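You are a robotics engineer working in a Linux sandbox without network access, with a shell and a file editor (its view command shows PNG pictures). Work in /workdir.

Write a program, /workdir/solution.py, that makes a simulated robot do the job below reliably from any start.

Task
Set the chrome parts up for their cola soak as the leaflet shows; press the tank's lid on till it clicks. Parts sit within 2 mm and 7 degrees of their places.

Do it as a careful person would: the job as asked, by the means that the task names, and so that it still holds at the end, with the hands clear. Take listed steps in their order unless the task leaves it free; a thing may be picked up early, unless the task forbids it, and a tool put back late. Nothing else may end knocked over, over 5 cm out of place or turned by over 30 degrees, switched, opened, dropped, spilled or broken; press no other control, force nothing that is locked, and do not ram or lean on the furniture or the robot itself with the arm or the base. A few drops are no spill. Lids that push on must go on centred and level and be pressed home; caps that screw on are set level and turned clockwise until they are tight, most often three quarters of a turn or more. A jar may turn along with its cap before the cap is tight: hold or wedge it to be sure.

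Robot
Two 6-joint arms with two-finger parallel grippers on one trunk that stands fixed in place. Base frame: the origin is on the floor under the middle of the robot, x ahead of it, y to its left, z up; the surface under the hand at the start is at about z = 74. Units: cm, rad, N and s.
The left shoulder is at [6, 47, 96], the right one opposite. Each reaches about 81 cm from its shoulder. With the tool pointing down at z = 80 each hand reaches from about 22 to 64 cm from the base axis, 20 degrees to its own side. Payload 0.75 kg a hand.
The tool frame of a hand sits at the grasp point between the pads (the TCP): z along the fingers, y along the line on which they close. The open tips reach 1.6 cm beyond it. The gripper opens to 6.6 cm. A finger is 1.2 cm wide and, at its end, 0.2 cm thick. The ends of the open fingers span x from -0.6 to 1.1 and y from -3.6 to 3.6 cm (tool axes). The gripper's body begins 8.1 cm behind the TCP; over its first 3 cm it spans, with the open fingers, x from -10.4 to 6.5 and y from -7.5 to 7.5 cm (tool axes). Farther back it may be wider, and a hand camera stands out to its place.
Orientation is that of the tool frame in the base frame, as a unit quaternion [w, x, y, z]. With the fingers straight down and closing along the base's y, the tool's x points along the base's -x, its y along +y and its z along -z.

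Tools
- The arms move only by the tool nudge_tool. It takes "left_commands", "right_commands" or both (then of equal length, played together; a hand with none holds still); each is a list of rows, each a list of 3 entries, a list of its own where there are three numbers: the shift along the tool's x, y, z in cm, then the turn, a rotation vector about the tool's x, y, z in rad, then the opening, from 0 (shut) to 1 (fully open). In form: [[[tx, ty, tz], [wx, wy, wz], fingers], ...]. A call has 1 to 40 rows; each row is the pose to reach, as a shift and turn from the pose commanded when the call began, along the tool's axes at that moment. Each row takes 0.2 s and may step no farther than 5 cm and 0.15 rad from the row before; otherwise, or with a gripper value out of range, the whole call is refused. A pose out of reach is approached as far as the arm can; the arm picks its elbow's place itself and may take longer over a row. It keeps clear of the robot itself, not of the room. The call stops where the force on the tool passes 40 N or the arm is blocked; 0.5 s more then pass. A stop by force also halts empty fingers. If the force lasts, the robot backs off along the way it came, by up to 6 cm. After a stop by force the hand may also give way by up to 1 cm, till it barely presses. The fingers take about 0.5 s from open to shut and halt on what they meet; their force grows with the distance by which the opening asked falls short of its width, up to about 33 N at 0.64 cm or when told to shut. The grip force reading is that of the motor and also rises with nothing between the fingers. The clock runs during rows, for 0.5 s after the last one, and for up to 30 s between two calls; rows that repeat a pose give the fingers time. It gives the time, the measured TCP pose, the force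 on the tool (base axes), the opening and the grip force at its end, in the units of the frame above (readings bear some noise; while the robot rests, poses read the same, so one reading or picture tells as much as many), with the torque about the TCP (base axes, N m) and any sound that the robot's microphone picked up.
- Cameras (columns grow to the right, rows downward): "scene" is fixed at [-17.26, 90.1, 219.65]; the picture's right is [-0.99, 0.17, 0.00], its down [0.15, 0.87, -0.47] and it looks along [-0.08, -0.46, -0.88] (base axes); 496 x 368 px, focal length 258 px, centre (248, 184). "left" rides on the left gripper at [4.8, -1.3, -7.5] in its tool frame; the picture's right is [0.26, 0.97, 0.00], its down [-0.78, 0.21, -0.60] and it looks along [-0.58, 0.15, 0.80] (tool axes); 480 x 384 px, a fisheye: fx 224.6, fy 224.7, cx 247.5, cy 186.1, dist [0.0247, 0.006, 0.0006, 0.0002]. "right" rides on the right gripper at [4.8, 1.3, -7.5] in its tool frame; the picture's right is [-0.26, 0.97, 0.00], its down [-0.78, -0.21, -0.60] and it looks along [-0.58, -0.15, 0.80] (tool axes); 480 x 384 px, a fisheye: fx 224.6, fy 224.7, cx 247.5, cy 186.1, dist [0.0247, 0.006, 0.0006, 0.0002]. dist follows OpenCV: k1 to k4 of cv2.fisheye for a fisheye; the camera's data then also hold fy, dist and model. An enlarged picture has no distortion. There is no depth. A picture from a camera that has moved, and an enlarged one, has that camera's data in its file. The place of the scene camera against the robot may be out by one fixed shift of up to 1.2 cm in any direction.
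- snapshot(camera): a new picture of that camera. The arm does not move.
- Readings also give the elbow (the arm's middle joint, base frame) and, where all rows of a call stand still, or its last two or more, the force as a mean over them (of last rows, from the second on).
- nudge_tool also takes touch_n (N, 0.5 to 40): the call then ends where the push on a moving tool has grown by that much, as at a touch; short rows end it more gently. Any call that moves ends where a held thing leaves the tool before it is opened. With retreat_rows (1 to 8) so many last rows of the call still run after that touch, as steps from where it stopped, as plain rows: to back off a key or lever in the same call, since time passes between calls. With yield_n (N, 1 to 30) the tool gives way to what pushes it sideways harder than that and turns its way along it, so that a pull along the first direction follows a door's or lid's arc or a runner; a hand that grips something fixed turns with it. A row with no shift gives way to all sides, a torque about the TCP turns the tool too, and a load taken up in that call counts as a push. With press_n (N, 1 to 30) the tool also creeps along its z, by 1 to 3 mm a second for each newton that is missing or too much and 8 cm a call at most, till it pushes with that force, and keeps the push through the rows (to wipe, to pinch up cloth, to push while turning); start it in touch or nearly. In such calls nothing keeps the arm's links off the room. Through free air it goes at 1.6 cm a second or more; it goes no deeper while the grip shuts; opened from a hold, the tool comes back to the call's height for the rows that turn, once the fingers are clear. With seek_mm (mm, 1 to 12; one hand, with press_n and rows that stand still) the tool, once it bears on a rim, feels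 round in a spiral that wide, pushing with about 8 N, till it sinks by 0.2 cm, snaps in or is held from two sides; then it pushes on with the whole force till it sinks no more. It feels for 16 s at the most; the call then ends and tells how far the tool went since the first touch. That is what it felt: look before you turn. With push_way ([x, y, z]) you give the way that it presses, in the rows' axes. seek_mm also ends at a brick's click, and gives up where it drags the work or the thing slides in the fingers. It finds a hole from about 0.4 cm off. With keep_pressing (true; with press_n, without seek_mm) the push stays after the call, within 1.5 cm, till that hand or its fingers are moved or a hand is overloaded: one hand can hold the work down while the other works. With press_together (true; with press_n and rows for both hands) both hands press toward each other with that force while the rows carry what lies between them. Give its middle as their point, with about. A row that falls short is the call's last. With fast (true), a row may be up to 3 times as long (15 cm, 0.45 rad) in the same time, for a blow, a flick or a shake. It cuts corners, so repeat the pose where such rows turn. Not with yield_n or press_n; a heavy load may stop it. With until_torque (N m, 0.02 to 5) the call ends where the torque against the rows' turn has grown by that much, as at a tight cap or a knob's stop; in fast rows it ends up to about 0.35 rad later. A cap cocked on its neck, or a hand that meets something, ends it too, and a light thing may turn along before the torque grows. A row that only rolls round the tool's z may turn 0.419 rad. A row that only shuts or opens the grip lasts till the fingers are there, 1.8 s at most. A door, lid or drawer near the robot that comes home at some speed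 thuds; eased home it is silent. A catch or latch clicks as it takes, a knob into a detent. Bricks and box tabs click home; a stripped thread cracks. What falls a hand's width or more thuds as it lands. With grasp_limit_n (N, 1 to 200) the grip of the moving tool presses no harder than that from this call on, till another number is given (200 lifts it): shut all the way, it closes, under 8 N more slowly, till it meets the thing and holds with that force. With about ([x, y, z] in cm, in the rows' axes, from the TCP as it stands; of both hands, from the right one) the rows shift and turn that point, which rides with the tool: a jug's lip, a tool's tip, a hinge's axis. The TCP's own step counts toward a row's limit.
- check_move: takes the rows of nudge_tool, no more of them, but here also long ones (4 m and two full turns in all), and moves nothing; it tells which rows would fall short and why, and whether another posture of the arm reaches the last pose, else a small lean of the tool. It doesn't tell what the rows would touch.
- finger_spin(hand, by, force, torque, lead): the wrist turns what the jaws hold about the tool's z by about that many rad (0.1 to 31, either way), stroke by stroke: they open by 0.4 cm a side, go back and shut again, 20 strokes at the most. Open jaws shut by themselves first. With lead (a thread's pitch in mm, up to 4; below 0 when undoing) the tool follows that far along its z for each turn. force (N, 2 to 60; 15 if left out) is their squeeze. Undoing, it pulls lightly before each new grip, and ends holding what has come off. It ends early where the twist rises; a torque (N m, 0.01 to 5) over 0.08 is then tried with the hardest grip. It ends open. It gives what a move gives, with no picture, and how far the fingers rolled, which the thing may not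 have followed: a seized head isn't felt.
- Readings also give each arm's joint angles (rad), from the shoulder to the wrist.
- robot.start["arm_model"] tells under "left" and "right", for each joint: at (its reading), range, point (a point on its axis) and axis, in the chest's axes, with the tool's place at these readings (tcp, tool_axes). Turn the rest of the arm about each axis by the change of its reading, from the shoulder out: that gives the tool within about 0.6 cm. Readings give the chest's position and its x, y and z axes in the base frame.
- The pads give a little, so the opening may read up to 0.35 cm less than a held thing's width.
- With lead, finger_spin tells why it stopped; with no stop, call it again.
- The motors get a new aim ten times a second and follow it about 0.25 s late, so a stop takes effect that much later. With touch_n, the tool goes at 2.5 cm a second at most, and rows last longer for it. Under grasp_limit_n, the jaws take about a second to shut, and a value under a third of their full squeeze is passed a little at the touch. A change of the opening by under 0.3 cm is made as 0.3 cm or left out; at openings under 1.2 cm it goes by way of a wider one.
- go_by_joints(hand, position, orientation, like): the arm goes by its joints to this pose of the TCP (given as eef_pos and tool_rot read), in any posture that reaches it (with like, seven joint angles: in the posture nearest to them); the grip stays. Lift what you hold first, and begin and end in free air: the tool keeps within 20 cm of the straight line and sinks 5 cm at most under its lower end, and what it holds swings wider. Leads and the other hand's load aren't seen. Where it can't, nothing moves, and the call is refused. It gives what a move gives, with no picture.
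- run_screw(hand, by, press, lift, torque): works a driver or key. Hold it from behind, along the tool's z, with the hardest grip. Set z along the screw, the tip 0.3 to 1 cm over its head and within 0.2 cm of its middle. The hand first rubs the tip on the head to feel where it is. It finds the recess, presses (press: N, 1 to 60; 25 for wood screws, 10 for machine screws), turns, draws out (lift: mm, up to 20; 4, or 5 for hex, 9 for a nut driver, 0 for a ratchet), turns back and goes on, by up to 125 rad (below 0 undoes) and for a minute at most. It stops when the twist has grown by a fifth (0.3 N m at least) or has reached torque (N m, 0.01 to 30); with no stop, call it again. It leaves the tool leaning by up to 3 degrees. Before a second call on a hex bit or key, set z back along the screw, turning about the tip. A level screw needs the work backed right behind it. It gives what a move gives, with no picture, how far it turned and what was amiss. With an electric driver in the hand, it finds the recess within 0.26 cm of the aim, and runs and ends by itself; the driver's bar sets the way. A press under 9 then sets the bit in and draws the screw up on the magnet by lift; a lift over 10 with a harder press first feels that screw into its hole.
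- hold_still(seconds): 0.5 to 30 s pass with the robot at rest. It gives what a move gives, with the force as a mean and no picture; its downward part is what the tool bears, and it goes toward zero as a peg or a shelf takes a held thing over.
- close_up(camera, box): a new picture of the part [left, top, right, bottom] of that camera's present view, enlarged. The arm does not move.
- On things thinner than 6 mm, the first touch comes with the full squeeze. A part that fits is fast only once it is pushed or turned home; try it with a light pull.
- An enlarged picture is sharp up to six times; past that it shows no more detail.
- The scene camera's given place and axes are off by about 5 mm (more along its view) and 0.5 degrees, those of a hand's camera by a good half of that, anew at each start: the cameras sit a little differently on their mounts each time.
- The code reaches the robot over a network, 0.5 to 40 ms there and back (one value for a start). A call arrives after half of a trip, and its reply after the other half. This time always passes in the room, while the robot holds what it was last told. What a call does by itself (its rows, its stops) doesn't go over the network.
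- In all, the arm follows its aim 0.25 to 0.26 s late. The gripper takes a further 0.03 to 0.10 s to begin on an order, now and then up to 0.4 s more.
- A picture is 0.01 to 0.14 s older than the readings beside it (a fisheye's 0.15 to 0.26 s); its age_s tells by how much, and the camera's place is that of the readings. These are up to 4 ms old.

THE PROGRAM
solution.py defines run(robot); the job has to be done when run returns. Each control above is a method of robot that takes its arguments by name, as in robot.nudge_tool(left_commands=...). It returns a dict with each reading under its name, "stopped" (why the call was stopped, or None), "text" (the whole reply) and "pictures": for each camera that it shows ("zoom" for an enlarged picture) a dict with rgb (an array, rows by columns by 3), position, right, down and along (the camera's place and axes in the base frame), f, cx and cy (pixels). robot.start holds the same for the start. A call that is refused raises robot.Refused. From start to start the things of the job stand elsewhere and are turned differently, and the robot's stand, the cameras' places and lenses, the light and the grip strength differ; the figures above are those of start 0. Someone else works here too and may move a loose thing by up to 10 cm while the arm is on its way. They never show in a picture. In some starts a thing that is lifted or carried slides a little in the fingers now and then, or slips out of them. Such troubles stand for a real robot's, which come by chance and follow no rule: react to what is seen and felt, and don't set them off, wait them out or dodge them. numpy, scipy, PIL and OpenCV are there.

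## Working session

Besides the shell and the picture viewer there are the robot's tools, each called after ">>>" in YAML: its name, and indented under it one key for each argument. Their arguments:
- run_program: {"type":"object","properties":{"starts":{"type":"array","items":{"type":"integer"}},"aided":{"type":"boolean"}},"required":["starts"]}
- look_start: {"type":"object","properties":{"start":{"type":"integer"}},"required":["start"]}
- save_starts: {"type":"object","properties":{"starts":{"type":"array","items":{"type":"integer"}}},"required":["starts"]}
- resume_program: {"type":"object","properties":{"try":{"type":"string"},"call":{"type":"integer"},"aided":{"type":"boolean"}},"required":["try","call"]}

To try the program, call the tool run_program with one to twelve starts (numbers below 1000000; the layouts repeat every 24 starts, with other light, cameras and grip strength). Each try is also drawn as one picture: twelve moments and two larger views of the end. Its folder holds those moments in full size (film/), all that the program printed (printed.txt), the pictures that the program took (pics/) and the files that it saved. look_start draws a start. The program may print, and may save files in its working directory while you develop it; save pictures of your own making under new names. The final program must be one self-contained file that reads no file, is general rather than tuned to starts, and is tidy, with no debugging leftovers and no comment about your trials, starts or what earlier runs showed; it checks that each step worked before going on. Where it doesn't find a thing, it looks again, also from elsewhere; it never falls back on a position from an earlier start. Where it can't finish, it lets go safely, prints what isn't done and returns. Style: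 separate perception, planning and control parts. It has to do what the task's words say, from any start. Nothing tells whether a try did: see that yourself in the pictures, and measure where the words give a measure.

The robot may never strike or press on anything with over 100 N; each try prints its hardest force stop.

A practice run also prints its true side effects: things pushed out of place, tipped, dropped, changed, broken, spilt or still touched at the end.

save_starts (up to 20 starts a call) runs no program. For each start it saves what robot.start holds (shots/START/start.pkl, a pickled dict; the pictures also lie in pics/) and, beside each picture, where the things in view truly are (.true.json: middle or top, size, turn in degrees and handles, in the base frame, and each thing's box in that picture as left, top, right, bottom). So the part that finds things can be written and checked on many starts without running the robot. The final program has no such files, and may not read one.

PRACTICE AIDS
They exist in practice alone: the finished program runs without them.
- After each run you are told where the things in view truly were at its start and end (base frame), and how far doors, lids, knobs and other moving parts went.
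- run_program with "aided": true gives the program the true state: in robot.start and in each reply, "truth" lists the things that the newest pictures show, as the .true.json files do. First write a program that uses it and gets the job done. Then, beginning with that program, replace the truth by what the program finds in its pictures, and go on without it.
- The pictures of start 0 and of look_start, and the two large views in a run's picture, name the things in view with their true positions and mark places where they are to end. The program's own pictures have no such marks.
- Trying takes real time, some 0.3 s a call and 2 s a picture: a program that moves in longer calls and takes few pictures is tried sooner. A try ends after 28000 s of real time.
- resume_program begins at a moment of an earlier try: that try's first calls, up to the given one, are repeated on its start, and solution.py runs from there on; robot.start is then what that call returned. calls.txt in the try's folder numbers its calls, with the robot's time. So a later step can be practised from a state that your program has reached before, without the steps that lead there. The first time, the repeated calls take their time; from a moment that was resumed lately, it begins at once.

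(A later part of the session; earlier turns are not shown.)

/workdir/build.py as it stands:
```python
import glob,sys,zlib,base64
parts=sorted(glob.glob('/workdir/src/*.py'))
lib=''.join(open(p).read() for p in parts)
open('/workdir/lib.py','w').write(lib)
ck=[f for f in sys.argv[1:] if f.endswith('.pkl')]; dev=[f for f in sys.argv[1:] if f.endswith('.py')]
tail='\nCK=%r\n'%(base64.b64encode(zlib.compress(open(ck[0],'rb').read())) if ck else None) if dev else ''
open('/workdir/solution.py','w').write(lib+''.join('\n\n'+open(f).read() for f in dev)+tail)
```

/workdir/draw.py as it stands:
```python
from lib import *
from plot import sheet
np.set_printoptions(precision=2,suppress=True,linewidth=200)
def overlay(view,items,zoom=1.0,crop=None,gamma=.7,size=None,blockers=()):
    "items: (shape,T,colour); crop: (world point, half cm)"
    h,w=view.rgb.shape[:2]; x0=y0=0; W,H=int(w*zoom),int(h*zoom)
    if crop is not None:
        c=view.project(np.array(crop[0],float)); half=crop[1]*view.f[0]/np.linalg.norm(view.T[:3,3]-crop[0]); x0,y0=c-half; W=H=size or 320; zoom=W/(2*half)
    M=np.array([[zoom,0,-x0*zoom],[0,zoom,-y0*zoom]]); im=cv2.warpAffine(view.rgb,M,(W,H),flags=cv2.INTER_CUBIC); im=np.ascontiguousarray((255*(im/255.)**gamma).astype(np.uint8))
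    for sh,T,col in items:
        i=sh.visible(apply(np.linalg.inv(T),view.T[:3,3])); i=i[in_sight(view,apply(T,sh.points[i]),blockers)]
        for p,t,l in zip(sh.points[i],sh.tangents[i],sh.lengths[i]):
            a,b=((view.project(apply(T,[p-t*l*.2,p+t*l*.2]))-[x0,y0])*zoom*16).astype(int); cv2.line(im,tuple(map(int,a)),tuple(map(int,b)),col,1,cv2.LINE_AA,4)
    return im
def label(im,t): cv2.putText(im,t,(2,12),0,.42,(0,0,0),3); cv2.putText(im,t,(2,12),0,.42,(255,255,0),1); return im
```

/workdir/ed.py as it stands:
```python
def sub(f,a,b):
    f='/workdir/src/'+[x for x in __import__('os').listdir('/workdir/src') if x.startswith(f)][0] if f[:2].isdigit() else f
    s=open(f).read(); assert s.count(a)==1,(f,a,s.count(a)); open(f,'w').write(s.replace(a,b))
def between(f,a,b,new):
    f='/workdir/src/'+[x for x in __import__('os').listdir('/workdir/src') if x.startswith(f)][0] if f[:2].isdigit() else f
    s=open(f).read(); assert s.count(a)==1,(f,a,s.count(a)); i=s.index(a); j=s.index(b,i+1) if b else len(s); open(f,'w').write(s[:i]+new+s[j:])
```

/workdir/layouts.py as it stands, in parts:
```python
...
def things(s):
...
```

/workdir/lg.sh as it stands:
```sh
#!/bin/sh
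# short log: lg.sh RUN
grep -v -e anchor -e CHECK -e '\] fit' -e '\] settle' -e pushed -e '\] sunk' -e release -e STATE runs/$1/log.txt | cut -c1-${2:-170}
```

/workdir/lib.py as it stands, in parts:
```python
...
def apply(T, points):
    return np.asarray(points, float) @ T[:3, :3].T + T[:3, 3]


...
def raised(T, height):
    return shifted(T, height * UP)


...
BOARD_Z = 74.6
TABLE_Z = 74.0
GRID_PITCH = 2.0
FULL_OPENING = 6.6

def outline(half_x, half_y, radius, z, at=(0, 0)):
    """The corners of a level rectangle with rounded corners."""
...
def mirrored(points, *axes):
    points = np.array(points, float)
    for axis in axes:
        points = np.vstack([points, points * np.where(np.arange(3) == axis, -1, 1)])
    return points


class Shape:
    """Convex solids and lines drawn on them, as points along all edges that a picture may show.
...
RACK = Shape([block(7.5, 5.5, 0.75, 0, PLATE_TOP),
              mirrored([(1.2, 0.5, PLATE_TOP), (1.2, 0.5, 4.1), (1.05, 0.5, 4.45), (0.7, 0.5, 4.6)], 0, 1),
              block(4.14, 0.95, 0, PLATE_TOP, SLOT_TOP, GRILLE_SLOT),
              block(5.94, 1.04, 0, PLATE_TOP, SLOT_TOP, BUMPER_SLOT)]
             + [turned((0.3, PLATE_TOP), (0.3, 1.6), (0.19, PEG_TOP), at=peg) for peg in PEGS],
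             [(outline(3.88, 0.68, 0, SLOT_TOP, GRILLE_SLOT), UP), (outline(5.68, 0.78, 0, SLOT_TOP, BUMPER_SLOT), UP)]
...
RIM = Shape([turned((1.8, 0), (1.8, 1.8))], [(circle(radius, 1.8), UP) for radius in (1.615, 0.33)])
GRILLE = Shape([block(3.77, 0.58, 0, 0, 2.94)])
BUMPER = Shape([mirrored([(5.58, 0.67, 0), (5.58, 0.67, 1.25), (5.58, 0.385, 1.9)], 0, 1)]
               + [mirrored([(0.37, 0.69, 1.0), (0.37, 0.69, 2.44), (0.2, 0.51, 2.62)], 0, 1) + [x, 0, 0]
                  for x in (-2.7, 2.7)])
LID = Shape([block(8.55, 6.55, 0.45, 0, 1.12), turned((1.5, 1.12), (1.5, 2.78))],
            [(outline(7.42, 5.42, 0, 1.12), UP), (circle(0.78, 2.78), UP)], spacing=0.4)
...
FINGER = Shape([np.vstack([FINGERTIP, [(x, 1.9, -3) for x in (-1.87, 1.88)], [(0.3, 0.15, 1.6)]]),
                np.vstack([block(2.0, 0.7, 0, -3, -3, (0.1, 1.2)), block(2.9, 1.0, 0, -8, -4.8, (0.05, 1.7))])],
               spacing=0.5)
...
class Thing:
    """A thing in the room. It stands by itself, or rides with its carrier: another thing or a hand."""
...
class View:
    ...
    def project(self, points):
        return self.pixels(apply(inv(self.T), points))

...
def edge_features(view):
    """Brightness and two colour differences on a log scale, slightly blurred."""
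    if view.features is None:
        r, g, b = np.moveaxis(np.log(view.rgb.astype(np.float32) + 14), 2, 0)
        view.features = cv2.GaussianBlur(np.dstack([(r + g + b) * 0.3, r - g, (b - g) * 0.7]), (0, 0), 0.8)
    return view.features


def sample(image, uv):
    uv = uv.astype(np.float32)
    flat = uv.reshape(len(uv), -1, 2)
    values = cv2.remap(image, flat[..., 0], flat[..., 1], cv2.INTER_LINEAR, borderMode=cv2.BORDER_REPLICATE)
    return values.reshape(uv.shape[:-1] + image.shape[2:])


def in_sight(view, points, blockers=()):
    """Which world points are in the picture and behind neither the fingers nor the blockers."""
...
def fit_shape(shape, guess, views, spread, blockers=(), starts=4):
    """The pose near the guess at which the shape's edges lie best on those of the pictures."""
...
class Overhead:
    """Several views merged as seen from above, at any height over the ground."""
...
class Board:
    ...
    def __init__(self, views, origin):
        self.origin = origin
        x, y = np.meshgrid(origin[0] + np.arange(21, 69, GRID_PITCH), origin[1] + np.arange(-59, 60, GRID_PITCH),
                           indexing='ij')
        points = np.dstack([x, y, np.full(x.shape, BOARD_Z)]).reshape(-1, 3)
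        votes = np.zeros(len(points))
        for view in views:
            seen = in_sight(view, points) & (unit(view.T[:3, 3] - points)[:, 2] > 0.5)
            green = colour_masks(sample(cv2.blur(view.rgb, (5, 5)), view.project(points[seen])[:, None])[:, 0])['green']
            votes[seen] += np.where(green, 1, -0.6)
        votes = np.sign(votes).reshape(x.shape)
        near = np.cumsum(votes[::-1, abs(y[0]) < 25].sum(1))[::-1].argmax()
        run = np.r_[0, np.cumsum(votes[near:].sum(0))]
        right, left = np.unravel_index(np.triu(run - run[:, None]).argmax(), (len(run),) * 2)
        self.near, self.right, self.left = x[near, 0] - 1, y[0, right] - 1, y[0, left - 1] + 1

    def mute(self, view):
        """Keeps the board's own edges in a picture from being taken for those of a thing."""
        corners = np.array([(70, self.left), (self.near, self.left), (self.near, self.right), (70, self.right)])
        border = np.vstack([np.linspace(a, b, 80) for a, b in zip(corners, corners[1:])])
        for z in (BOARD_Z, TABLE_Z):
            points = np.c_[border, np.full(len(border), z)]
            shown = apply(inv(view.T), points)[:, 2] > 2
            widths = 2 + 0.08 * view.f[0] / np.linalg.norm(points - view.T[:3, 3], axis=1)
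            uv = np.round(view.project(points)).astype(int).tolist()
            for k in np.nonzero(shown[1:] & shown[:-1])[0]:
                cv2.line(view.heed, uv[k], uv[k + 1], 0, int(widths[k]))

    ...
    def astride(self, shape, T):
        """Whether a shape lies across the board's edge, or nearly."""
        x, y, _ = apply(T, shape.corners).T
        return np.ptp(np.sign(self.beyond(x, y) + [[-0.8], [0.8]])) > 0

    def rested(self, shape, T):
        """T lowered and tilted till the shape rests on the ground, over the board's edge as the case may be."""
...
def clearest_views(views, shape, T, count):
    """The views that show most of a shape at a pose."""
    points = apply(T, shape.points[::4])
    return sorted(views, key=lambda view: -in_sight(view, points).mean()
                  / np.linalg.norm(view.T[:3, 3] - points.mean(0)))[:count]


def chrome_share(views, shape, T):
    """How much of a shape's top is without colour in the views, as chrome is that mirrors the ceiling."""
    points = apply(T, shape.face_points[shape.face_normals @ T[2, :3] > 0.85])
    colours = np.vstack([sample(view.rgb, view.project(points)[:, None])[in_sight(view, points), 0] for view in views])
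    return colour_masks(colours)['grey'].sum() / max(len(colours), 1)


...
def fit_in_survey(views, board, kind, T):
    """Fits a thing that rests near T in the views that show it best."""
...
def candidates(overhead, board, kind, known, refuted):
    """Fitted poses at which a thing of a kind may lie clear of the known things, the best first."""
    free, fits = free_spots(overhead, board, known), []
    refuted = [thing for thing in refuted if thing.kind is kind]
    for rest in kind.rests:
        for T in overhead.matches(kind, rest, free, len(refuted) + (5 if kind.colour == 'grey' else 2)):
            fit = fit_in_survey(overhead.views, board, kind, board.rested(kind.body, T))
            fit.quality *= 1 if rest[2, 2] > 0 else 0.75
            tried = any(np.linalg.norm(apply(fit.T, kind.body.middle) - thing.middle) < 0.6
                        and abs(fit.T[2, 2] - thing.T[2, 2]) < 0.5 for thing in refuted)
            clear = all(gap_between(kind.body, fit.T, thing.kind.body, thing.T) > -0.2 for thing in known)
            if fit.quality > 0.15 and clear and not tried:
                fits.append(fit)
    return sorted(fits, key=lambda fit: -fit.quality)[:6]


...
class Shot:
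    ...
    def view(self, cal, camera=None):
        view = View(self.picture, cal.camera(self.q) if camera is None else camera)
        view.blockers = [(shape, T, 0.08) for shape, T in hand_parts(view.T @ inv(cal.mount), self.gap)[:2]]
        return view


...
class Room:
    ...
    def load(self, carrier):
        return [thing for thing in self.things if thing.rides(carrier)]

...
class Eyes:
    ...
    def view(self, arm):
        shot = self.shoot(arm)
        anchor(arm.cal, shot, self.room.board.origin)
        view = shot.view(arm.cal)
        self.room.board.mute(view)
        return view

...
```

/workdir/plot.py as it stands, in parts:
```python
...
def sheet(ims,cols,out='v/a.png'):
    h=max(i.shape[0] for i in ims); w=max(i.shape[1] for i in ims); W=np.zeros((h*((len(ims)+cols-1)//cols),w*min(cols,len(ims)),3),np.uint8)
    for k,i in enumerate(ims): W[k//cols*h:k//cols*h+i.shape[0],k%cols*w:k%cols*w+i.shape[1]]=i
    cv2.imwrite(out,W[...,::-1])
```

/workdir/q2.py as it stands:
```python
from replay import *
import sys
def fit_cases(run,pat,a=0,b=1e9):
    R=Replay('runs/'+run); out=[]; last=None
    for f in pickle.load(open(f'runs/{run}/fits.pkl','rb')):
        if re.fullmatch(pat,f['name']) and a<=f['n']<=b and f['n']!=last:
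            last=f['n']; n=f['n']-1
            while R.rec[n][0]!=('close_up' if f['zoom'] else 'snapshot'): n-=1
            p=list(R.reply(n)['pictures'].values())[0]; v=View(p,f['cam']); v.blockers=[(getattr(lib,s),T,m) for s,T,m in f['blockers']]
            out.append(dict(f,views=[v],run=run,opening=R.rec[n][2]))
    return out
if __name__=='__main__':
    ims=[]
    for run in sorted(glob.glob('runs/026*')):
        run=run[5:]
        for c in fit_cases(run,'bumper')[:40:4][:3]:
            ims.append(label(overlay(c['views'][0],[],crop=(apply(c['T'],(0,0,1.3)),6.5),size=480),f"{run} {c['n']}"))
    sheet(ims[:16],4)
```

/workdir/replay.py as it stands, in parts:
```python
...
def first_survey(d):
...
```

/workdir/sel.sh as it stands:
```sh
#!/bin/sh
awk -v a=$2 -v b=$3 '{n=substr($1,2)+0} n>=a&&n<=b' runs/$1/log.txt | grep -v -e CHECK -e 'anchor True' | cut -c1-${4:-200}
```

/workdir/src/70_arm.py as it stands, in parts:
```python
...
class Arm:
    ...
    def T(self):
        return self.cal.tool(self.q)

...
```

View /workdir/v/a.png

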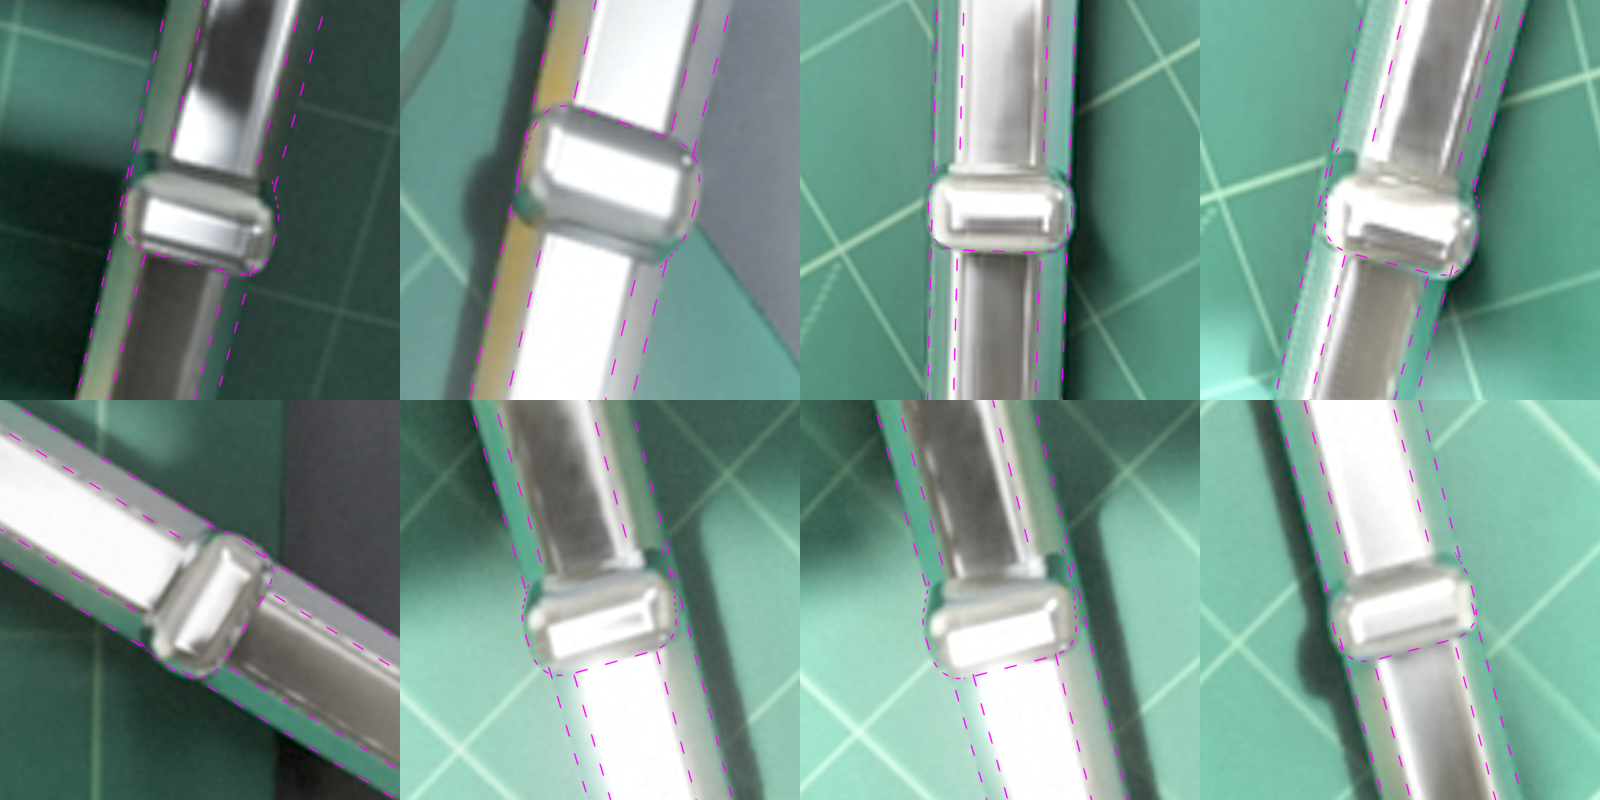

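```bash
cd /workdir; python3 - <<'E'
from ed import *
between('20','BUMPER = Shape','LID = Shape','''BUMPER = Shape([mirrored([(5.57, 0.69, 0), (5.57, 0.69, 1.34), (5.57, 0.41, 1.93)], 0, 1)]
               + [np.vstack([outline(0.4 - inset, 0.69 - inset, 0.26 - inset, z, (x, 0))
                             for inset, z in ((0, 1.2), (0, 2.37), (0.08, 2.6), (0.22, 2.7))]) for x in (-2.69, 2.69)])
''')
sub('45','''    points = apply(T, shape.face_points[shape.face_normals @ T[2, :3] > 0.85])
''','''    facing = shape.face_normals @ T[2, :3]
    points = apply(T, shape.face_points[facing > facing.max() - 0.15])
''')
E
python3 build.py; cat > d3.py <<'E'
from replay import *
import sys,os
def survey(d):
    f='v/sv_'+d.split('/')[-1]+'.pkl'
    if not os.path.exists(f):
        arms,B,views,tr,off=first_survey(d)
        for v in views: v.features=None; v.heed=(v.heed*255).astype(np.uint8); v.blockers=[(T,m) for s,T,m in v.blockers]
        pickle.dump((B,views,tr,off),open(f,'wb'))
    B,views,tr,off=pickle.load(open(f,'rb'))
    for v in views: v.heed=v.heed.astype(np.float32)/255; v.blockers=[(FINGER,T,m) for T,m in v.blockers]
    return B,views,tr,off
if __name__=='__main__':
  for d in [a for a in sys.argv[1:] if '/' in a]:
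    B,views,tr,off=survey(d); O=Overhead(views,B); known=[]; ims=[]; out=[]
    for k in (rack_kind,lid_kind,funnel_kind,tank_kind,stand_kind,rim_kind,grille_kind,bumper_kind):
        F=candidates(O,B,k,known,[])
        def tag(T):
            e,n=min((np.linalg.norm(apply(T,k.body.middle)[:2]-off-t['centre'][:2]),t['name'].split()[-1]) for t in tr)
            return '*' if e<.5 and n==k.name.split()[-1] else n[:3] if e<4 else ''
        out.append(k.name[-3:]+' '+','.join(f"{100*f.quality:.0f}{tag(f.T)}" for f in F[:4]))
        if k.colour!='grey' and F: known.append(Thing(k,F[0].T))
        if k.name in sys.argv[1:]:
            for f in F[:4]: ims+=[label(overlay(v,[(k.shape,f.T,(255,0,255))],crop=(apply(f.T,k.shape.middle),k.shape.radius*1.3),size=220),'%.2f'%f.quality) for v in clearest_views(views,k.shape,f.T,4)]
    print(d[5:],' | '.join(out),flush=True)
    if ims: sheet(ims,8)
E
export OMP_NUM_THREADS=1; (python3 d3.py runs/025* runs/026_start1* runs/026_start2* > v/o1.txt 2>&1 &  python3 d3.py runs/026_start[3-8] > v/o2.txt 2>&1; wait); cat v/o1.txt v/o2.txt; ./lg.sh 026_start4 200 | grep STOCK
```

```text
025_start1 ack 60*,26rac | lid 58*,34lid | nel 36*,18fun | ank 72*,52tan | and  | rim 52*,43*,43*,33* | lle 40*,27bum | per 31*,23bum,23,21bum
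025_start5 ack 36* | lid 62*,33lid | nel 38* | ank 72*,44tan | and 57* | rim 30*,26*,24,22* | lle 33*,22bum,19bum,18gri | per 32*,25,19bum,19bum
025_start9 ack 52* | lid 56*,23lid | nel 38* | ank 74*,48tan | and 50* | rim 36*,35*,28*,26* | lle 46*,27bum,25gri,25bum | per 31*,20bum,19bum
026_start12 ack 53* | lid 69*,37lid | nel 44* | ank 76*,46tan | and 72* | rim 39*,37*,30*,26* | lle 61*,36bum,17,17 | per 38*,25,22bum,19gri
026_start2 ack 50*,25 | lid 52*,22lid | nel 44*,17fun | ank 73*,49tan | and 56* | rim 44*,43*,39*,38* | lle 42*,24gri | per 33*,30bum,26bum,25
026_start22 ack 52*,18 | lid 65*,31lid | nel 36* | ank 67*,43tan | and 58* | rim 48*,39*,32*,30* | lle 33* | per 36*,23bum,22bum,17
026_start3 ack 48*,18 | lid 52*,31lid | nel  | ank 72*,44tan | and 44* | rim 42*,37*,37*,32* | lle 46*,25bum,19 | per 28*,21bum,18bum
026_start4 ack 56*,20rac | lid  | nel 50*,18fun,15fun | ank 79*,49tan | and 16rim,15rim | rim 50*,39*,27*,25gri | lle 48*,27,23,18 | per 33*,22,18
026_start6 ack 46*,21rac | lid 59*,30lid | nel 40*,15fun | ank 71*,38 | and 50* | rim 44*,38*,37*,30* | lle 28* | per 31*,19bum,18bum,16bum
026_start7 ack 42* | lid 73*,37lid | nel 43* | ank 74*,46tan | and 68*,19rim | rim 39*,39*,38*,34* | lle 26* | per 35*,18bum,17bum
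026_start8 ack 42*,16 | lid 66*,30lid | nel 43* | ank 74*,44 | and 55* | rim 35*,31*,31*,27* | lle 46* | per 25*,24,15bum
[156] STOCK ack(59.6 23.4 76.9 -90/0) nel(37.0 -16.5 76.6 0/0) ank(58.1 0.9 77.6 -90/0) and(51.8 35.3 75.5 0/4) rim(42.8 20.3 75.5 0/0) rim(39.9 -0.7 76.4 -159/89) lle(41.9 13.5 76.2 14/1) per(55.7 -2
[346] STOCK ack(59.6 23.4 76.9 -90/0) nel(37.0 -16.5 76.8 0/0) ank(58.1 0.9 77.6 -90/0) rim(42.8 20.3 75.5 0/0) lle(49.0 20.3 76.1 90/0) per(55.7 -20.2 74.7 -5/95) rim(51.0 35.0 75.6 -1/1) and(37.0 -1
[703] STOCK ack(45.3 4.5 77.4 -86/0) nel(37.0 -16.5 76.8 0/0) ank(45.3 4.6 77.6 -87/0) rim(45.1 9.2 76.4 -101/0) lle(49.0 4.7 76.9 94/0) rim(45.7 -0.2 76.4 94/0) and(37.0 -16.5 75.0 0/0) per(32.1 -2.5
[995] STOCK ack(45.2 4.7 77.3 -86/0) nel(37.0 -16.5 76.8 0/0) ank(45.2 4.7 77.6 -86/0) rim(44.9 9.4 76.4 -101/0) lle(48.8 4.9 76.9 94/0) rim(45.5 -0.0 76.4 94/0) and(37.0 -16.5 75.0 0/0) per(41.6 4.4 
[1138] STOCK ack(45.3 4.7 77.4 -86/0) nel(37.0 -16.5 76.8 0/0) ank(45.3 4.7 77.6 -86/0) rim(44.9 9.4 76.4 -101/0) lle(48.8 4.9 77.0 94/0) rim(45.6 0.0 76.4 94/0) and(37.0 -16.5 75.0 0/0) per(41.7 4.4 
[1281] STOCK ack(45.2 4.7 77.4 -86/0) nel(37.0 -16.5 76.8 0/0) ank(45.3 4.7 77.6 -86/0) rim(44.9 9.4 76.4 -101/0) lle(48.8 4.9 77.0 94/0) rim(45.5 0.0 76.4 94/0) and(37.0 -16.5 75.0 0/0) per(41.7 4.4 
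[1424] STOCK ack(45.2 4.7 77.4 -86/0) nel(37.0 -16.5 76.8 0/0) ank(45.3 4.7 77.6 -86/0) rim(44.9 9.4 76.4 -101/0) lle(48.8 4.9 77.0 94/0) rim(45.6 0.0 76.4 94/0) and(37.0 -16.5 75.0 0/0) per(41.7 4.5 
```

```bash
cd /workdir; cat > q5.py <<'E'
from d3 import *
ims=[]
for d,names in (('runs/026_start3',['funnel','stand']),('runs/026_start4',['lid','stand'])):
    B,views,tr,off=survey(d)
    for t in tr:
        n=t['name'].split()[-1]
        if n in names:
            c=np.array(t['centre'])+np.r_[off,0]; print(d,n,c,t['tilt'],B.near,B.left,B.right)
            for v in sorted(views,key=lambda v:np.linalg.norm(v.T[:2,3]-c[:2])+99*(not in_sight(v,c[None])[0]))[:3]:
                ims.append(overlay(v,[],crop=(c,max(t['size'])*.7),size=300,gamma=1)); print('  ',sample(v.rgb,v.project(c[None]+[0,1.2,1])[:,None]))
sheet(ims,6)
E
python3 q5.py
```

```text
runs/026_start3 funnel [37.88  9.78 77.1 ] 0 37.7827360099038 36.98038222713252 -35.01961777286748
   [[[142  21  12]]]
   [[[161  23  14]]]
   [[[205  67  52]]]
runs/026_start3 stand [ 45.28 -20.52  75.6 ] 0 37.7827360099038 36.98038222713252 -35.01961777286748
   [[[229 211 177]]]
   [[[240 223 186]]]
   [[[224 207 172]]]
runs/026_start4 lid [ 58.32 -24.55  76.  ] 0 38.124159154075244 36.84572348387636 -17.154276516123637
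   [[[ 60 110 171]]]
   [[[ 81 127 175]]]
   [[[ 30  65 116]]]
runs/026_start4 stand [ 45.62 -20.65  75.6 ] 0 38.124159154075244 36.84572348387636 -17.154276516123637
   [[[207 196 172]]]
   [[[189 179 155]]]
   [[[204 193 170]]]
```

View /workdir/v/a.png

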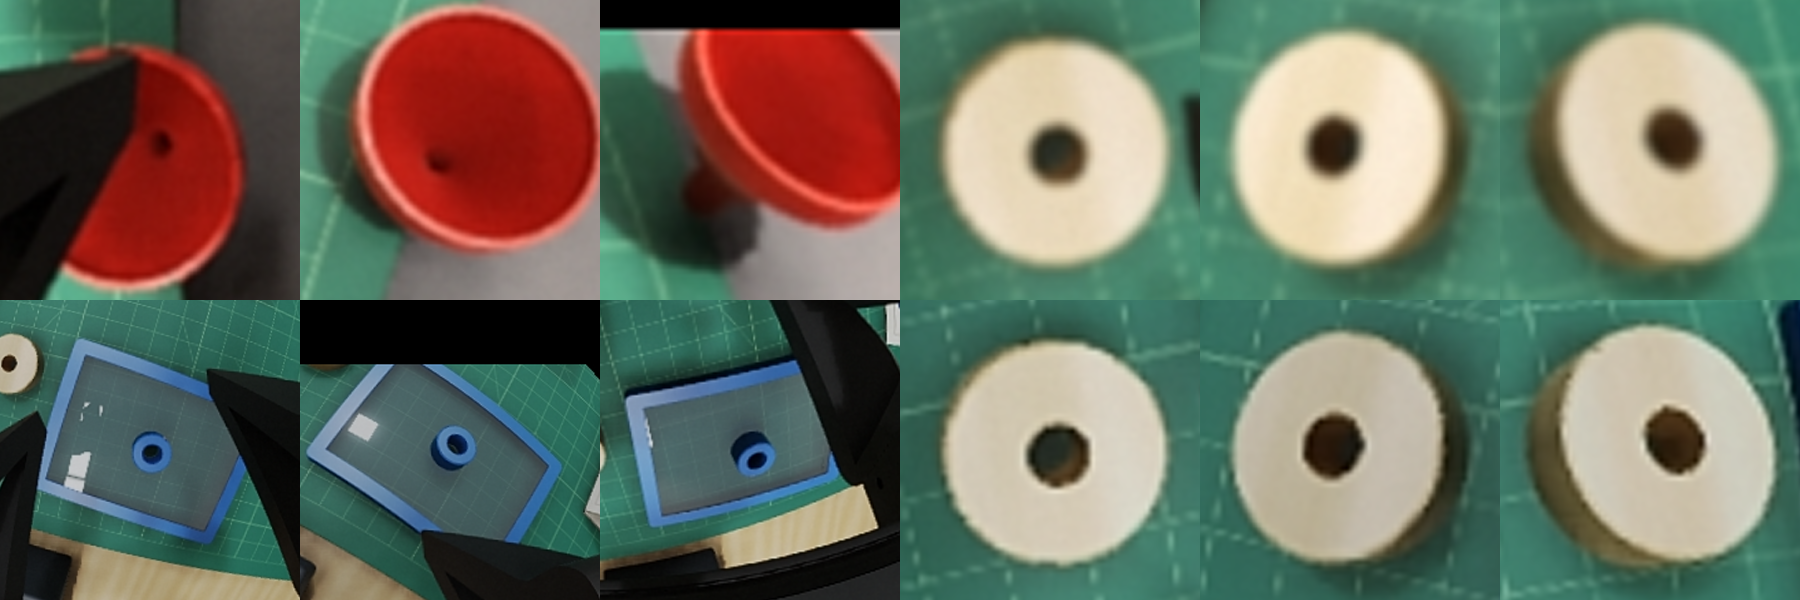

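```bash
cd /workdir; python3 - <<'E'
from ed import *
sub('20','''GRID_PITCH = 2.0
''','''BOARD_WIDTH = 72.0
GRID_PITCH = 2.0
''')
between('40','        run = np.r_[0, np.cumsum','    def mute','''        right = np.convolve(votes[near:].sum(0), np.ones(int(BOARD_WIDTH / GRID_PITCH)), 'valid').argmax()
        self.near, self.right = x[near, 0] - GRID_PITCH / 2, y[0, right] - GRID_PITCH / 2
        self.left = self.right + BOARD_WIDTH

''')
sub('45','''            fit = fit_in_survey(overhead.views, board, kind, board.rested(kind.body, T))
''','''            guesses = [board.rested(kind.body, T)]
            if board.astride(kind.body, T):
                guesses.append(raised(T, BOARD_Z - apply(T, kind.body.corners)[:, 2].min()))
            fit = max((fit_in_survey(overhead.views, board, kind, guess) for guess in guesses), key=lambda fit: fit.quality)
''')
E
python3 build.py; rm v/sv_*; export OMP_NUM_THREADS=1; (python3 d3.py runs/026_start[348] runs/025_start1 > v/o1.txt 2>&1 &
cat > q6.py <<'E'
from q2 import *
import collections
Q=collections.defaultdict(list)
for run in sorted(glob.glob('runs/026*')):
    run=run[5:]
    if not glob.glob(f'runs/{run}/fits.pkl'): continue
    last=None
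    for f in pickle.load(open(f'runs/{run}/fits.pkl','rb')):
        if 'bumper' not in f['name']: Q[f['name']].append((f['q'],run[9:],f['n']))
    for c in fit_cases(run,'bumper.*')[:14]:
        Q[c['name']].append((fit_shape(BUMPER,c['guess'],c['views'],c['spread']).quality,run[9:],c['n']))
for k,v in sorted(Q.items()): v.sort(); print(k,len(v),'med %.2f'%v[len(v)//2][0],' '.join('%.2f(%s:%d)'%x for x in v[:6]))
E
python3 q6.py; wait); cat v/o1.txt
```

```text
bumper 56 med 0.45 0.28(22:97) 0.28(2:128) 0.31(22:317) 0.33(22:359) 0.33(8:97) 0.35(8:471)
bumper held 36 med 0.46 0.29(2:115) 0.39(8:85) 0.39(22:350) 0.39(2:572) 0.40(12:359) 0.40(6:395)
funnel 10 med 0.79 0.71(8:688) 0.73(22:571) 0.74(22:621) 0.76(12:993) 0.77(7:100) 0.79(7:74)
funnel held 26 med 0.75 0.69(8:679) 0.69(8:679) 0.71(8:665) 0.71(2:960) 0.71(2:960) 0.72(8:665)
grille 45 med 0.66 0.47(7:267) 0.47(8:470) 0.48(22:269) 0.52(22:456) 0.52(22:412) 0.52(8:128)
grille held 78 med 0.74 0.56(8:114) 0.56(8:114) 0.58(8:380) 0.65(2:349) 0.65(2:450) 0.65(22:284)
lid 25 med 0.64 0.51(22:620) 0.57(2:960) 0.60(12:1036) 0.60(8:687) 0.61(2:966) 0.61(22:565)
lid held 62 med 0.65 0.55(22:480) 0.55(22:527) 0.56(22:527) 0.56(22:473) 0.56(22:473) 0.56(22:553)
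rack 233 med 0.57 0.17(22:527) 0.19(22:507) 0.20(22:553) 0.20(22:533) 0.22(22:480) 0.22(22:501)
rack held 70 med 0.61 0.51(8:170) 0.51(8:170) 0.54(7:147) 0.54(7:147) 0.54(8:188) 0.54(8:188)
rim 84 med 0.76 0.40(8:363) 0.43(8:551) 0.43(8:509) 0.46(8:468) 0.51(4:56) 0.52(22:368)
rim held 95 med 0.76 0.44(8:353) 0.44(8:353) 0.46(8:322) 0.46(8:334) 0.46(8:322) 0.46(8:334)
tank 73 med 0.68 0.52(7:158) 0.52(4:796) 0.53(4:405) 0.54(8:537) 0.54(4:844) 0.54(4:835)
026_start3 ack 48*,18 | lid 52*,31lid | nel 39* | ank 72*,44tan | and 44* | rim 42*,37*,37*,32* | lle 46*,25bum,19 | per 28*,21bum,18bum
026_start4 ack 56*,20rac | lid 75*,31lid | nel 50*,18fun | ank 79*,49tan | and 69*,16rim | rim 50*,40*,39*,34* | lle 48* | per 33*,24gri,19gri,17bum
026_start8 ack 42*,16 | lid 66*,30lid | nel 43* | ank 74*,44 | and 55* | rim 35*,31*,31*,27* | lle 46* | per 25*,24,15bum
025_start1 ack 60*,26rac | lid 58*,34lid | nel 36*,18fun | ank 72*,52tan | and  | rim 52*,43*,43*,33* | lle 42*,27bum | per 31*,23bum,23,21bum
```

```bash
cd /workdir; ./sel.sh 026_start4 44 156 150 | grep fit; cat > q7.py <<'E'
from q2 import *
ims=[]
for run,n,pat,sh in(('4',56,'rim',RIM),('22',97,'bumper',BUMPER),('2',128,'bumper',BUMPER),('22',317,'bumper',BUMPER),('2',115,'bumper held',BUMPER),('8',363,'rim',RIM),('22',527,'rack',RACK),('8',97,'bumper',BUMPER)):
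    c=fit_cases('026_start'+run,pat,n,n)[0]; f=fit_shape(sh,c['guess'],c['views'],c['spread'])
    ims.append(label(overlay(c['views'][0],[(sh,f.T,(255,0,255))],crop=(apply(f.T,sh.middle),sh.radius*1.15),size=470),f'{run} {n} {f.quality:.2f}'))
sheet(ims,4)
E
python3 q7.py
```

```text
[51] fit rim q0.84 seen 23 (0.1 0.1 0.1 mm; 0.0 0.0 -0.0 deg)
[56] fit rim q0.51 seen 22 (0.6 -5.8 -0.6 mm; 2.4 1.0 0.2 deg)
[61] fit grille q0.75 seen 17 (-0.7 -0.1 -0.4 mm; 0.1 -0.1 -0.2 deg)
[67] fit bumper q0.34 seen 48 (-0.1 -0.1 -0.5 mm; -2.2 0.7 -0.1 deg)
```

View /workdir/v/a.png

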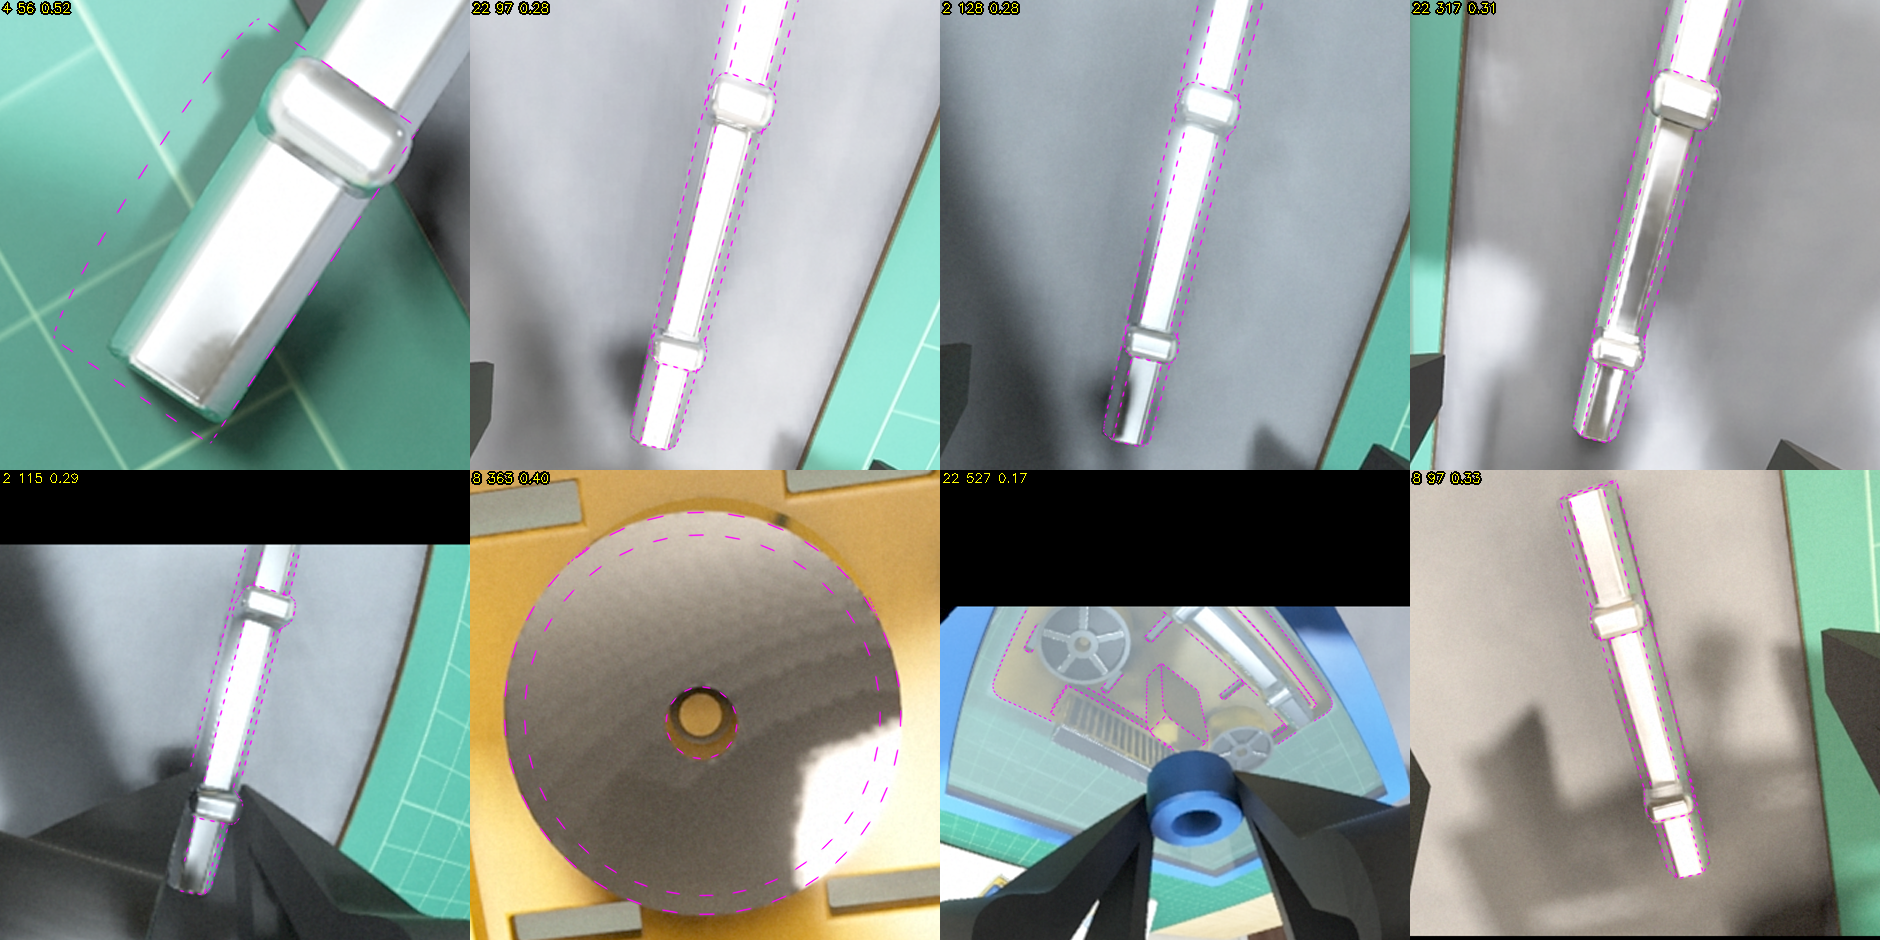

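```bash
cd /workdir; ./sel.sh 026_start8 40 370 190 | grep -e rim -e STOCK | grep -v settle | cut -c1-260 | head -40; python3 - <<'E'
from layouts import *
for s in range(24):
    print(s,[(t['name'].split()[-1],t['tilt'],t['centre'][2]) for t in things(s) if t.get('tilt',0)>0 and t['name']!='leaflet'],end='; ')
print([t for t in things(8) if 'rim' in t['name']])
E
```

```text
[51] fit rim q0.76 seen 11 (-0.2 -0.6 0.2 mm; 1.7 1.9 -0.0 deg)
[56] fit rim q0.68 seen 23 (-0.4 -0.0 0.5 mm; -1.9 -0.9 -0.0 deg)
[66] STOCK ack(35.4 12.5 76.7 94/4) lid(61.0 -23.1 76.0 179/0) nel(36.9 -24.7 76.5 -0/4) ank(57.8 -3.8 77.6 -90/0) and(45.3 -25.3 75.6 -0/0) rim(61.5 14.6 75.5 1/177) rim(40.0 28.4 75.6 -1/3
[66] STATE ack(35.57 12.49 74.45 94/4) lid(60.98 -23.10 74.58 179/0) nel(37.04 -24.57 73.98 -0/4) ank(57.78 -3.83 74.52 -90/0) and(45.27 -25.31 74.58 -0/0) rim(61.45 14.60 76.42 1/177) rim(3
[196] move left rim 1.4 tilt 9
[196] pick left rim 1.4 tilt 9
[201] fit rim q0.71 seen 27 (0.3 -0.4 -0.2 mm; -2.6 -0.9 0.0 deg)
[213] fit rim held q0.59 seen 26 (-0.2 0.2 0.4 mm; 0.1 0.0 0.2 deg)
[213] fit rim held q0.59 seen 26 (-0.2 0.3 0.4 mm; 0.2 -0.0 0.2 deg)
[219] release left rim
[227] fit rim q0.56 seen 27 (0.2 -0.3 0.1 mm; -0.1 -0.0 -0.0 deg)
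[227] pick right rim 0.5 tilt 13
[234] fit rim q0.66 seen 27 (-0.4 -0.1 0.3 mm; -0.1 0.1 -0.0 deg)
[243] insert right rim rim 
[249] fit rim held q0.74 seen 26 (0.2 -0.1 0.7 mm; -0.0 0.7 -0.2 deg)
[249] fit rim held q0.74 seen 26 (0.2 -0.1 0.8 mm; -0.1 0.7 -0.2 deg)
[258] fit rim held q0.79 seen 26 (0.1 0.1 0.2 mm; 0.1 -0.1 -0.0 deg)
[258] fit rim held q0.79 seen 26 (0.1 0.1 0.2 mm; 0.1 -0.0 -0.0 deg)
[272] fit rim held q0.78 seen 23 (-0.0 0.0 0.0 mm; 0.0 0.0 0.0 deg)
[272] fit rim held q0.78 seen 23 (0.0 0.0 0.1 mm; 0.1 0.0 0.0 deg)
[272] release right rim rack
[281] fit rim q0.80 seen 24 (-0.1 0.5 0.2 mm; -0.0 0.0 0.0 deg)
[281] STATE ack(0.16 0.03 0.56 -0/0) rim(-4.75 0.00 0.42 -15/0)
[281] pick right rim 7.1 tilt 38
[281] hand_over right rim 7.1 tilt 38
[281] pick left rim 1.7 tilt 43
[288] fit rim q0.62 seen 16 (0.2 0.3 0.0 mm; 1.2 1.5 0.4 deg)
[300] fit rim held q0.67 seen 12 (0.8 0.2 -1.1 mm; -0.4 0.2 -0.3 deg)
[300] fit rim held q0.67 seen 12 (1.1 0.5 -1.0 mm; -0.7 0.5 -0.4 deg)
[305] fit rim held q0.47 seen 24 (-1.6 -1.1 1.9 mm; -0.1 -0.0 -0.0 deg)
[322] fit rim held q0.46 seen 24 (0.7 -0.2 0.3 mm; -0.2 0.2 -0.3 deg)
[322] fit rim held q0.46 seen 24 (0.7 -0.2 0.2 mm; -0.3 0.1 -0.3 deg)
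[322] insert right rim rim 
[327] fit rim held q0.48 seen 24 (-0.1 0.0 0.1 mm; 0.6 0.3 -0.0 deg)
[327] fit rim held q0.48 seen 24 (-0.1 0.1 0.1 mm; 0.7 0.4 -0.0 deg)
[334] fit rim held q0.46 seen 24 (-0.0 0.0 -0.0 mm; -0.1 0.1 -0.0 deg)
[334] fit rim held q0.46 seen 24 (-0.0 0.0 -0.0 mm; -0.1 0.1 -0.0 deg)
[353] fit rim held q0.44 seen 21 (-0.0 0.0 0.2 mm; 0.2 -0.0 -0.0 deg)
[353] fit rim held q0.44 seen 21 (-0.0 0.0 0.2 mm; 0.3 0.0 -0.0 deg)
[354] release right rim rack
0 [('bumper', 6, 75.7)]; 1 [('grille', 6, 75.9)]; 2 [('bumper', 5, 75.8)]; 3 []; 4 [('bumper', 5, 75.8)]; 5 [('rim', 13, 75.3), ('grille', 7, 75.9), ('funnel', 63, 75.6)]; 6 []; 7 []; 8 [('rack', 4, 76.7)]; 9 [('bumper', 90, 74.7)]; 10 [('rack', 4, 76.7), ('rim', 11, 75.2), ('bumper', 9, 75.8)]; 11 []; 12 [('rim', 17, 75.4), ('bumper', 4, 75.8), ('funnel', 63, 75.6)]; 13 [('rack', 3, 76.7)]; 14 [('rim', 13, 75.3)]; 15 [('rim', 12, 75.2), ('bumper', 7, 75.8)]; 16 [('rim', 18, 75.4), ('bumper', 5, 75.8)]; 17 [('rack', 4, 76.8)]; 18 []; 19 [('bumper', 5, 75.9)]; 20 []; 21 []; 22 [('funnel', 63, 75.6)]; 23 [('rack', 4, 76.8), ('rim', 11, 75.2)]; [{'name': 'large chrome rim', 'centre': [40.0, 28.2, 75.5], 'size': [3.6, 3.4, 1.8], 'yaw': 76.0, 'tilt': 0, 'foot_top_z': [74.6, 76.4], 'box': [288, 136, 311, 159]}, {'name': 'large chrome rim', 'centre': [61.5, 14.4, 75.5], 'size': [3.6, 3.4, 1.8], 'yaw': 45.0, 'tilt': 0, 'foot_top_z': [74.6, 76.4], 'box': [184, 209, 202, 229]}]
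```

```bash
cd /workdir; cat > q8.py <<'E'
from q2 import *
def spokes(view,T):
    angles=np.arange(80)*2*np.pi/80
    centre=apply(T,RIM.middle); R=T[:3,:3]*np.sign(T[2,2])
    P=centre+np.array([np.stack([r*np.cos(angles),r*np.sin(angles),np.full(80,.85)],1) for r in(.75,.95,1.15,1.35)])@R.T
    light=sample(edge_features(view),view.project(P))[...,0].mean(0)
    power=abs(np.fft.rfft(light)/80)**2
    return power[[5,10,15]].sum()/(power[3:20].sum()+1e-4), np.sqrt(power[[5,10,15]].sum())
for run in sorted(glob.glob('runs/026*')):
    run=run[5:]
    if not glob.glob(f'runs/{run}/fits.pkl'): continue
    print(run,' '.join('%d:%.2f/%.2f'%(c['n'],*spokes(c['views'][0],c['T'])) for c in fit_cases(run,'rim')))
E
python3 q8.py
```

```text
026_start12 51:0.89/0.26 56:0.84/0.25 206:0.85/0.26 251:0.91/0.31 256:0.82/0.23 298:0.95/0.34 876:0.81/0.20 877:0.97/0.25
026_start2 51:0.98/0.17 56:0.91/0.12 71:0.84/0.25 98:0.92/0.20 203:0.87/0.22 256:0.93/0.19 261:0.87/0.25 308:0.83/0.23 610:0.97/0.23 611:0.80/0.21 654:0.97/0.23 655:0.79/0.20 820:0.97/0.24 821:0.80/0.20
026_start22 51:0.90/0.20 56:0.85/0.23 169:0.83/0.15 214:0.90/0.16 219:0.78/0.22 264:0.90/0.18 367:0.79/0.17 368:0.90/0.12 410:0.86/0.17 411:0.90/0.19 454:0.84/0.17 455:0.89/0.17
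026_start3 
026_start4 51:0.83/0.20 56:0.21/0.01 193:0.20/0.02 257:0.88/0.26 418:0.77/0.18 462:0.89/0.17 467:0.80/0.22 512:0.80/0.18 779:0.84/0.18 781:0.95/0.20 818:0.84/0.18 820:0.94/0.19 859:0.83/0.18 861:0.95/0.21 1002:0.90/0.16 1004:0.96/0.14 1145:0.90/0.16 1147:0.95/0.14 1288:0.89/0.16 1290:0.96/0.14 1431:0.90/0.16 1433:0.96/0.14
026_start6 51:0.78/0.19 56:0.77/0.20 72:0.71/0.19 99:0.89/0.23 204:0.93/0.27 251:0.98/0.16 256:0.96/0.24 297:0.89/0.28
026_start7 51:0.91/0.30 56:0.88/0.21 171:0.89/0.24 212:0.88/0.19 217:0.97/0.42 261:0.97/0.32
026_start8 51:0.87/0.20 56:0.85/0.26 201:0.86/0.18 227:0.79/0.17 234:0.87/0.15 281:0.95/0.14 288:0.83/0.24 363:0.14/0.03 468:0.02/0.00 469:0.94/0.15 509:0.02/0.00 510:0.93/0.17 551:0.02/0.01 552:0.93/0.16
```

```bash
cd /workdir; for r in runs/025_start[19] runs/026*; do echo "$r: $(awk '/\] (insert|close_lid) /{k=substr($4,1,3)} /check_load/{k="chk"} /STATE ack/&&k{match($0,/ack\([^ ]* [^ ]* /); printf "%s%s) ",k,substr($0,RSTART+3,RLENGTH-4); k=""}' $r/log.txt | cut -c1-260)"; done; ./sel.sh 026_start8 160 196 220
```

```text
runs/025_start1: rac(0.04 0.02) rim(0.08 0.10) rim(0.22 0.13) gri(0.18 0.39) bum(0.14 0.47) rac(0.03 0.03) lid(0.03 0.03) fun(0.03 0.03) 
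runs/025_start9: rac(0.07 0.08) rim(0.09 0.13) rim(0.12 0.13) gri(0.08 0.43) bum(0.12 0.50) rac(0.02 0.03) lid(0.02 0.03) fun(0.02 0.03) 
runs/026_start12: rac(-0.02 -0.01) rim(0.09 0.02) rim(0.04 0.07) gri(0.16 -0.03) bum(0.04 0.13) bum(-0.03 -0.04) bum(-0.03 -0.04) bum(-0.03 0.04) chk(-0.07 0.04) lid(-0.07 0.04) fun(-0.07 0.04) 
runs/026_start2: rac(0.04 -0.05) rim(-0.03 -0.02) rim(0.02 -0.02) gri(0.20 -0.18) gri(0.19 -0.22) bum(0.17 -0.13) rac(-0.06 -0.03) lid(-0.06 -0.03) chk(-0.06 -0.00) lid(-0.06 -0.00) fun(-0.06 -0.00) 
runs/026_start22: rac(0.03 0.01) rim(0.22 0.10) rim(0.28 0.04) gri(0.27 -0.00) bum(0.27 0.03) rac(0.07 -0.02) lid(0.07 -0.02) fun(0.07 -0.02) 
runs/026_start3: 
runs/026_start4: rac(0.09 -0.01) rim(0.10 -0.02) rim(0.07 -0.02) gri(0.15 0.00) bum(0.14 0.01) rac(0.00 0.03) chk(0.01 -0.01) chk(0.01 -0.02) chk(0.01 -0.03) chk(0.01 -0.02) 
runs/026_start6: rac(0.11 0.05) rim(0.25 0.18) rim(0.19 0.01) gri(0.12 -0.15) 
runs/026_start7: rac(0.09 -0.00) rim(0.09 -0.00) rim(0.13 -0.10) gri(0.09 -0.18) 
runs/026_start8: rac(0.17 0.02) rim(0.16 0.03) rim(0.12 -0.07) gri(0.11 -0.16) bum(0.07 -0.19) rac(-0.03 0.01) lid(-0.03 0.01) fun(-0.03 0.01) 
[161] settle 0 0.19 (0.1 0.5 -4.5 mm; 0.1 0.1 0.0 deg)
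[162] settle 1 0.11 (0.8 -0.0 1.0 mm; 0.1 0.0 0.1 deg)
[164] insert left rack rack 
[170] fit rack held q0.51 seen 120 (0.4 -0.0 -0.2 mm; -0.9 -0.6 0.2 deg)
[170] fit rack held q0.51 seen 120 (0.4 0.0 -0.3 mm; -1.1 -0.7 0.2 deg)
[170] settle 0 0.11 (-0.3 -0.0 -1.6 mm; -0.9 -0.6 0.3 deg)
[176] settle 3 0.07 (0.3 -0.7 0.0 mm; 0.1 0.1 -0.0 deg)
[178] fit rack held q0.55 seen 120 (-0.1 0.0 -0.1 mm; -0.1 0.2 -0.0 deg)
[178] fit rack held q0.55 seen 120 (-0.1 0.0 -0.1 mm; -0.2 0.2 -0.0 deg)
[178] fit tank q0.63 seen 37 (-0.0 0.6 0.3 mm; 0.4 -0.2 0.0 deg)
[179] settle 1 0.05 (0.2 -0.2 0.2 mm; -0.2 0.6 -0.1 deg)
[186] sunk -0.03 -0.5 -0.2 3.7 | 0.9 -1.0 1.4 | 0.8 -0.8 0.9 | 0.5 -0.5 0.3 p2.6 F3 | 0.2 -0.1 0.6 p0.6 F1 | 0.3 -0.4 0.1 p3.2 F4 | 0.4 -0.5 -0.3 p5.8 F5
[188] fit rack held q0.54 seen 121 (0.5 -0.6 -0.2 mm; -0.9 -0.7 0.0 deg)
[188] fit rack held q0.54 seen 121 (0.5 -0.6 -0.2 mm; -0.9 -0.7 0.0 deg)
[188] fit tank q0.62 seen 35 (0.0 0.0 -0.1 mm; -0.1 0.2 0.0 deg)
[188] release left rack tank
[195] fit tank q0.70 seen 86 (0.1 0.2 -0.2 mm; 0.4 -0.1 -0.1 deg)
[196] fit rack q0.52 seen 205 (0.5 -1.7 0.4 mm; -0.6 -0.3 -0.0 deg)
[196] STATE ack(0.17 0.02 0.54 -0/1)
[196] move left rim 1.4 tilt 9
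[196] pick left rim 1.4 tilt 9
```

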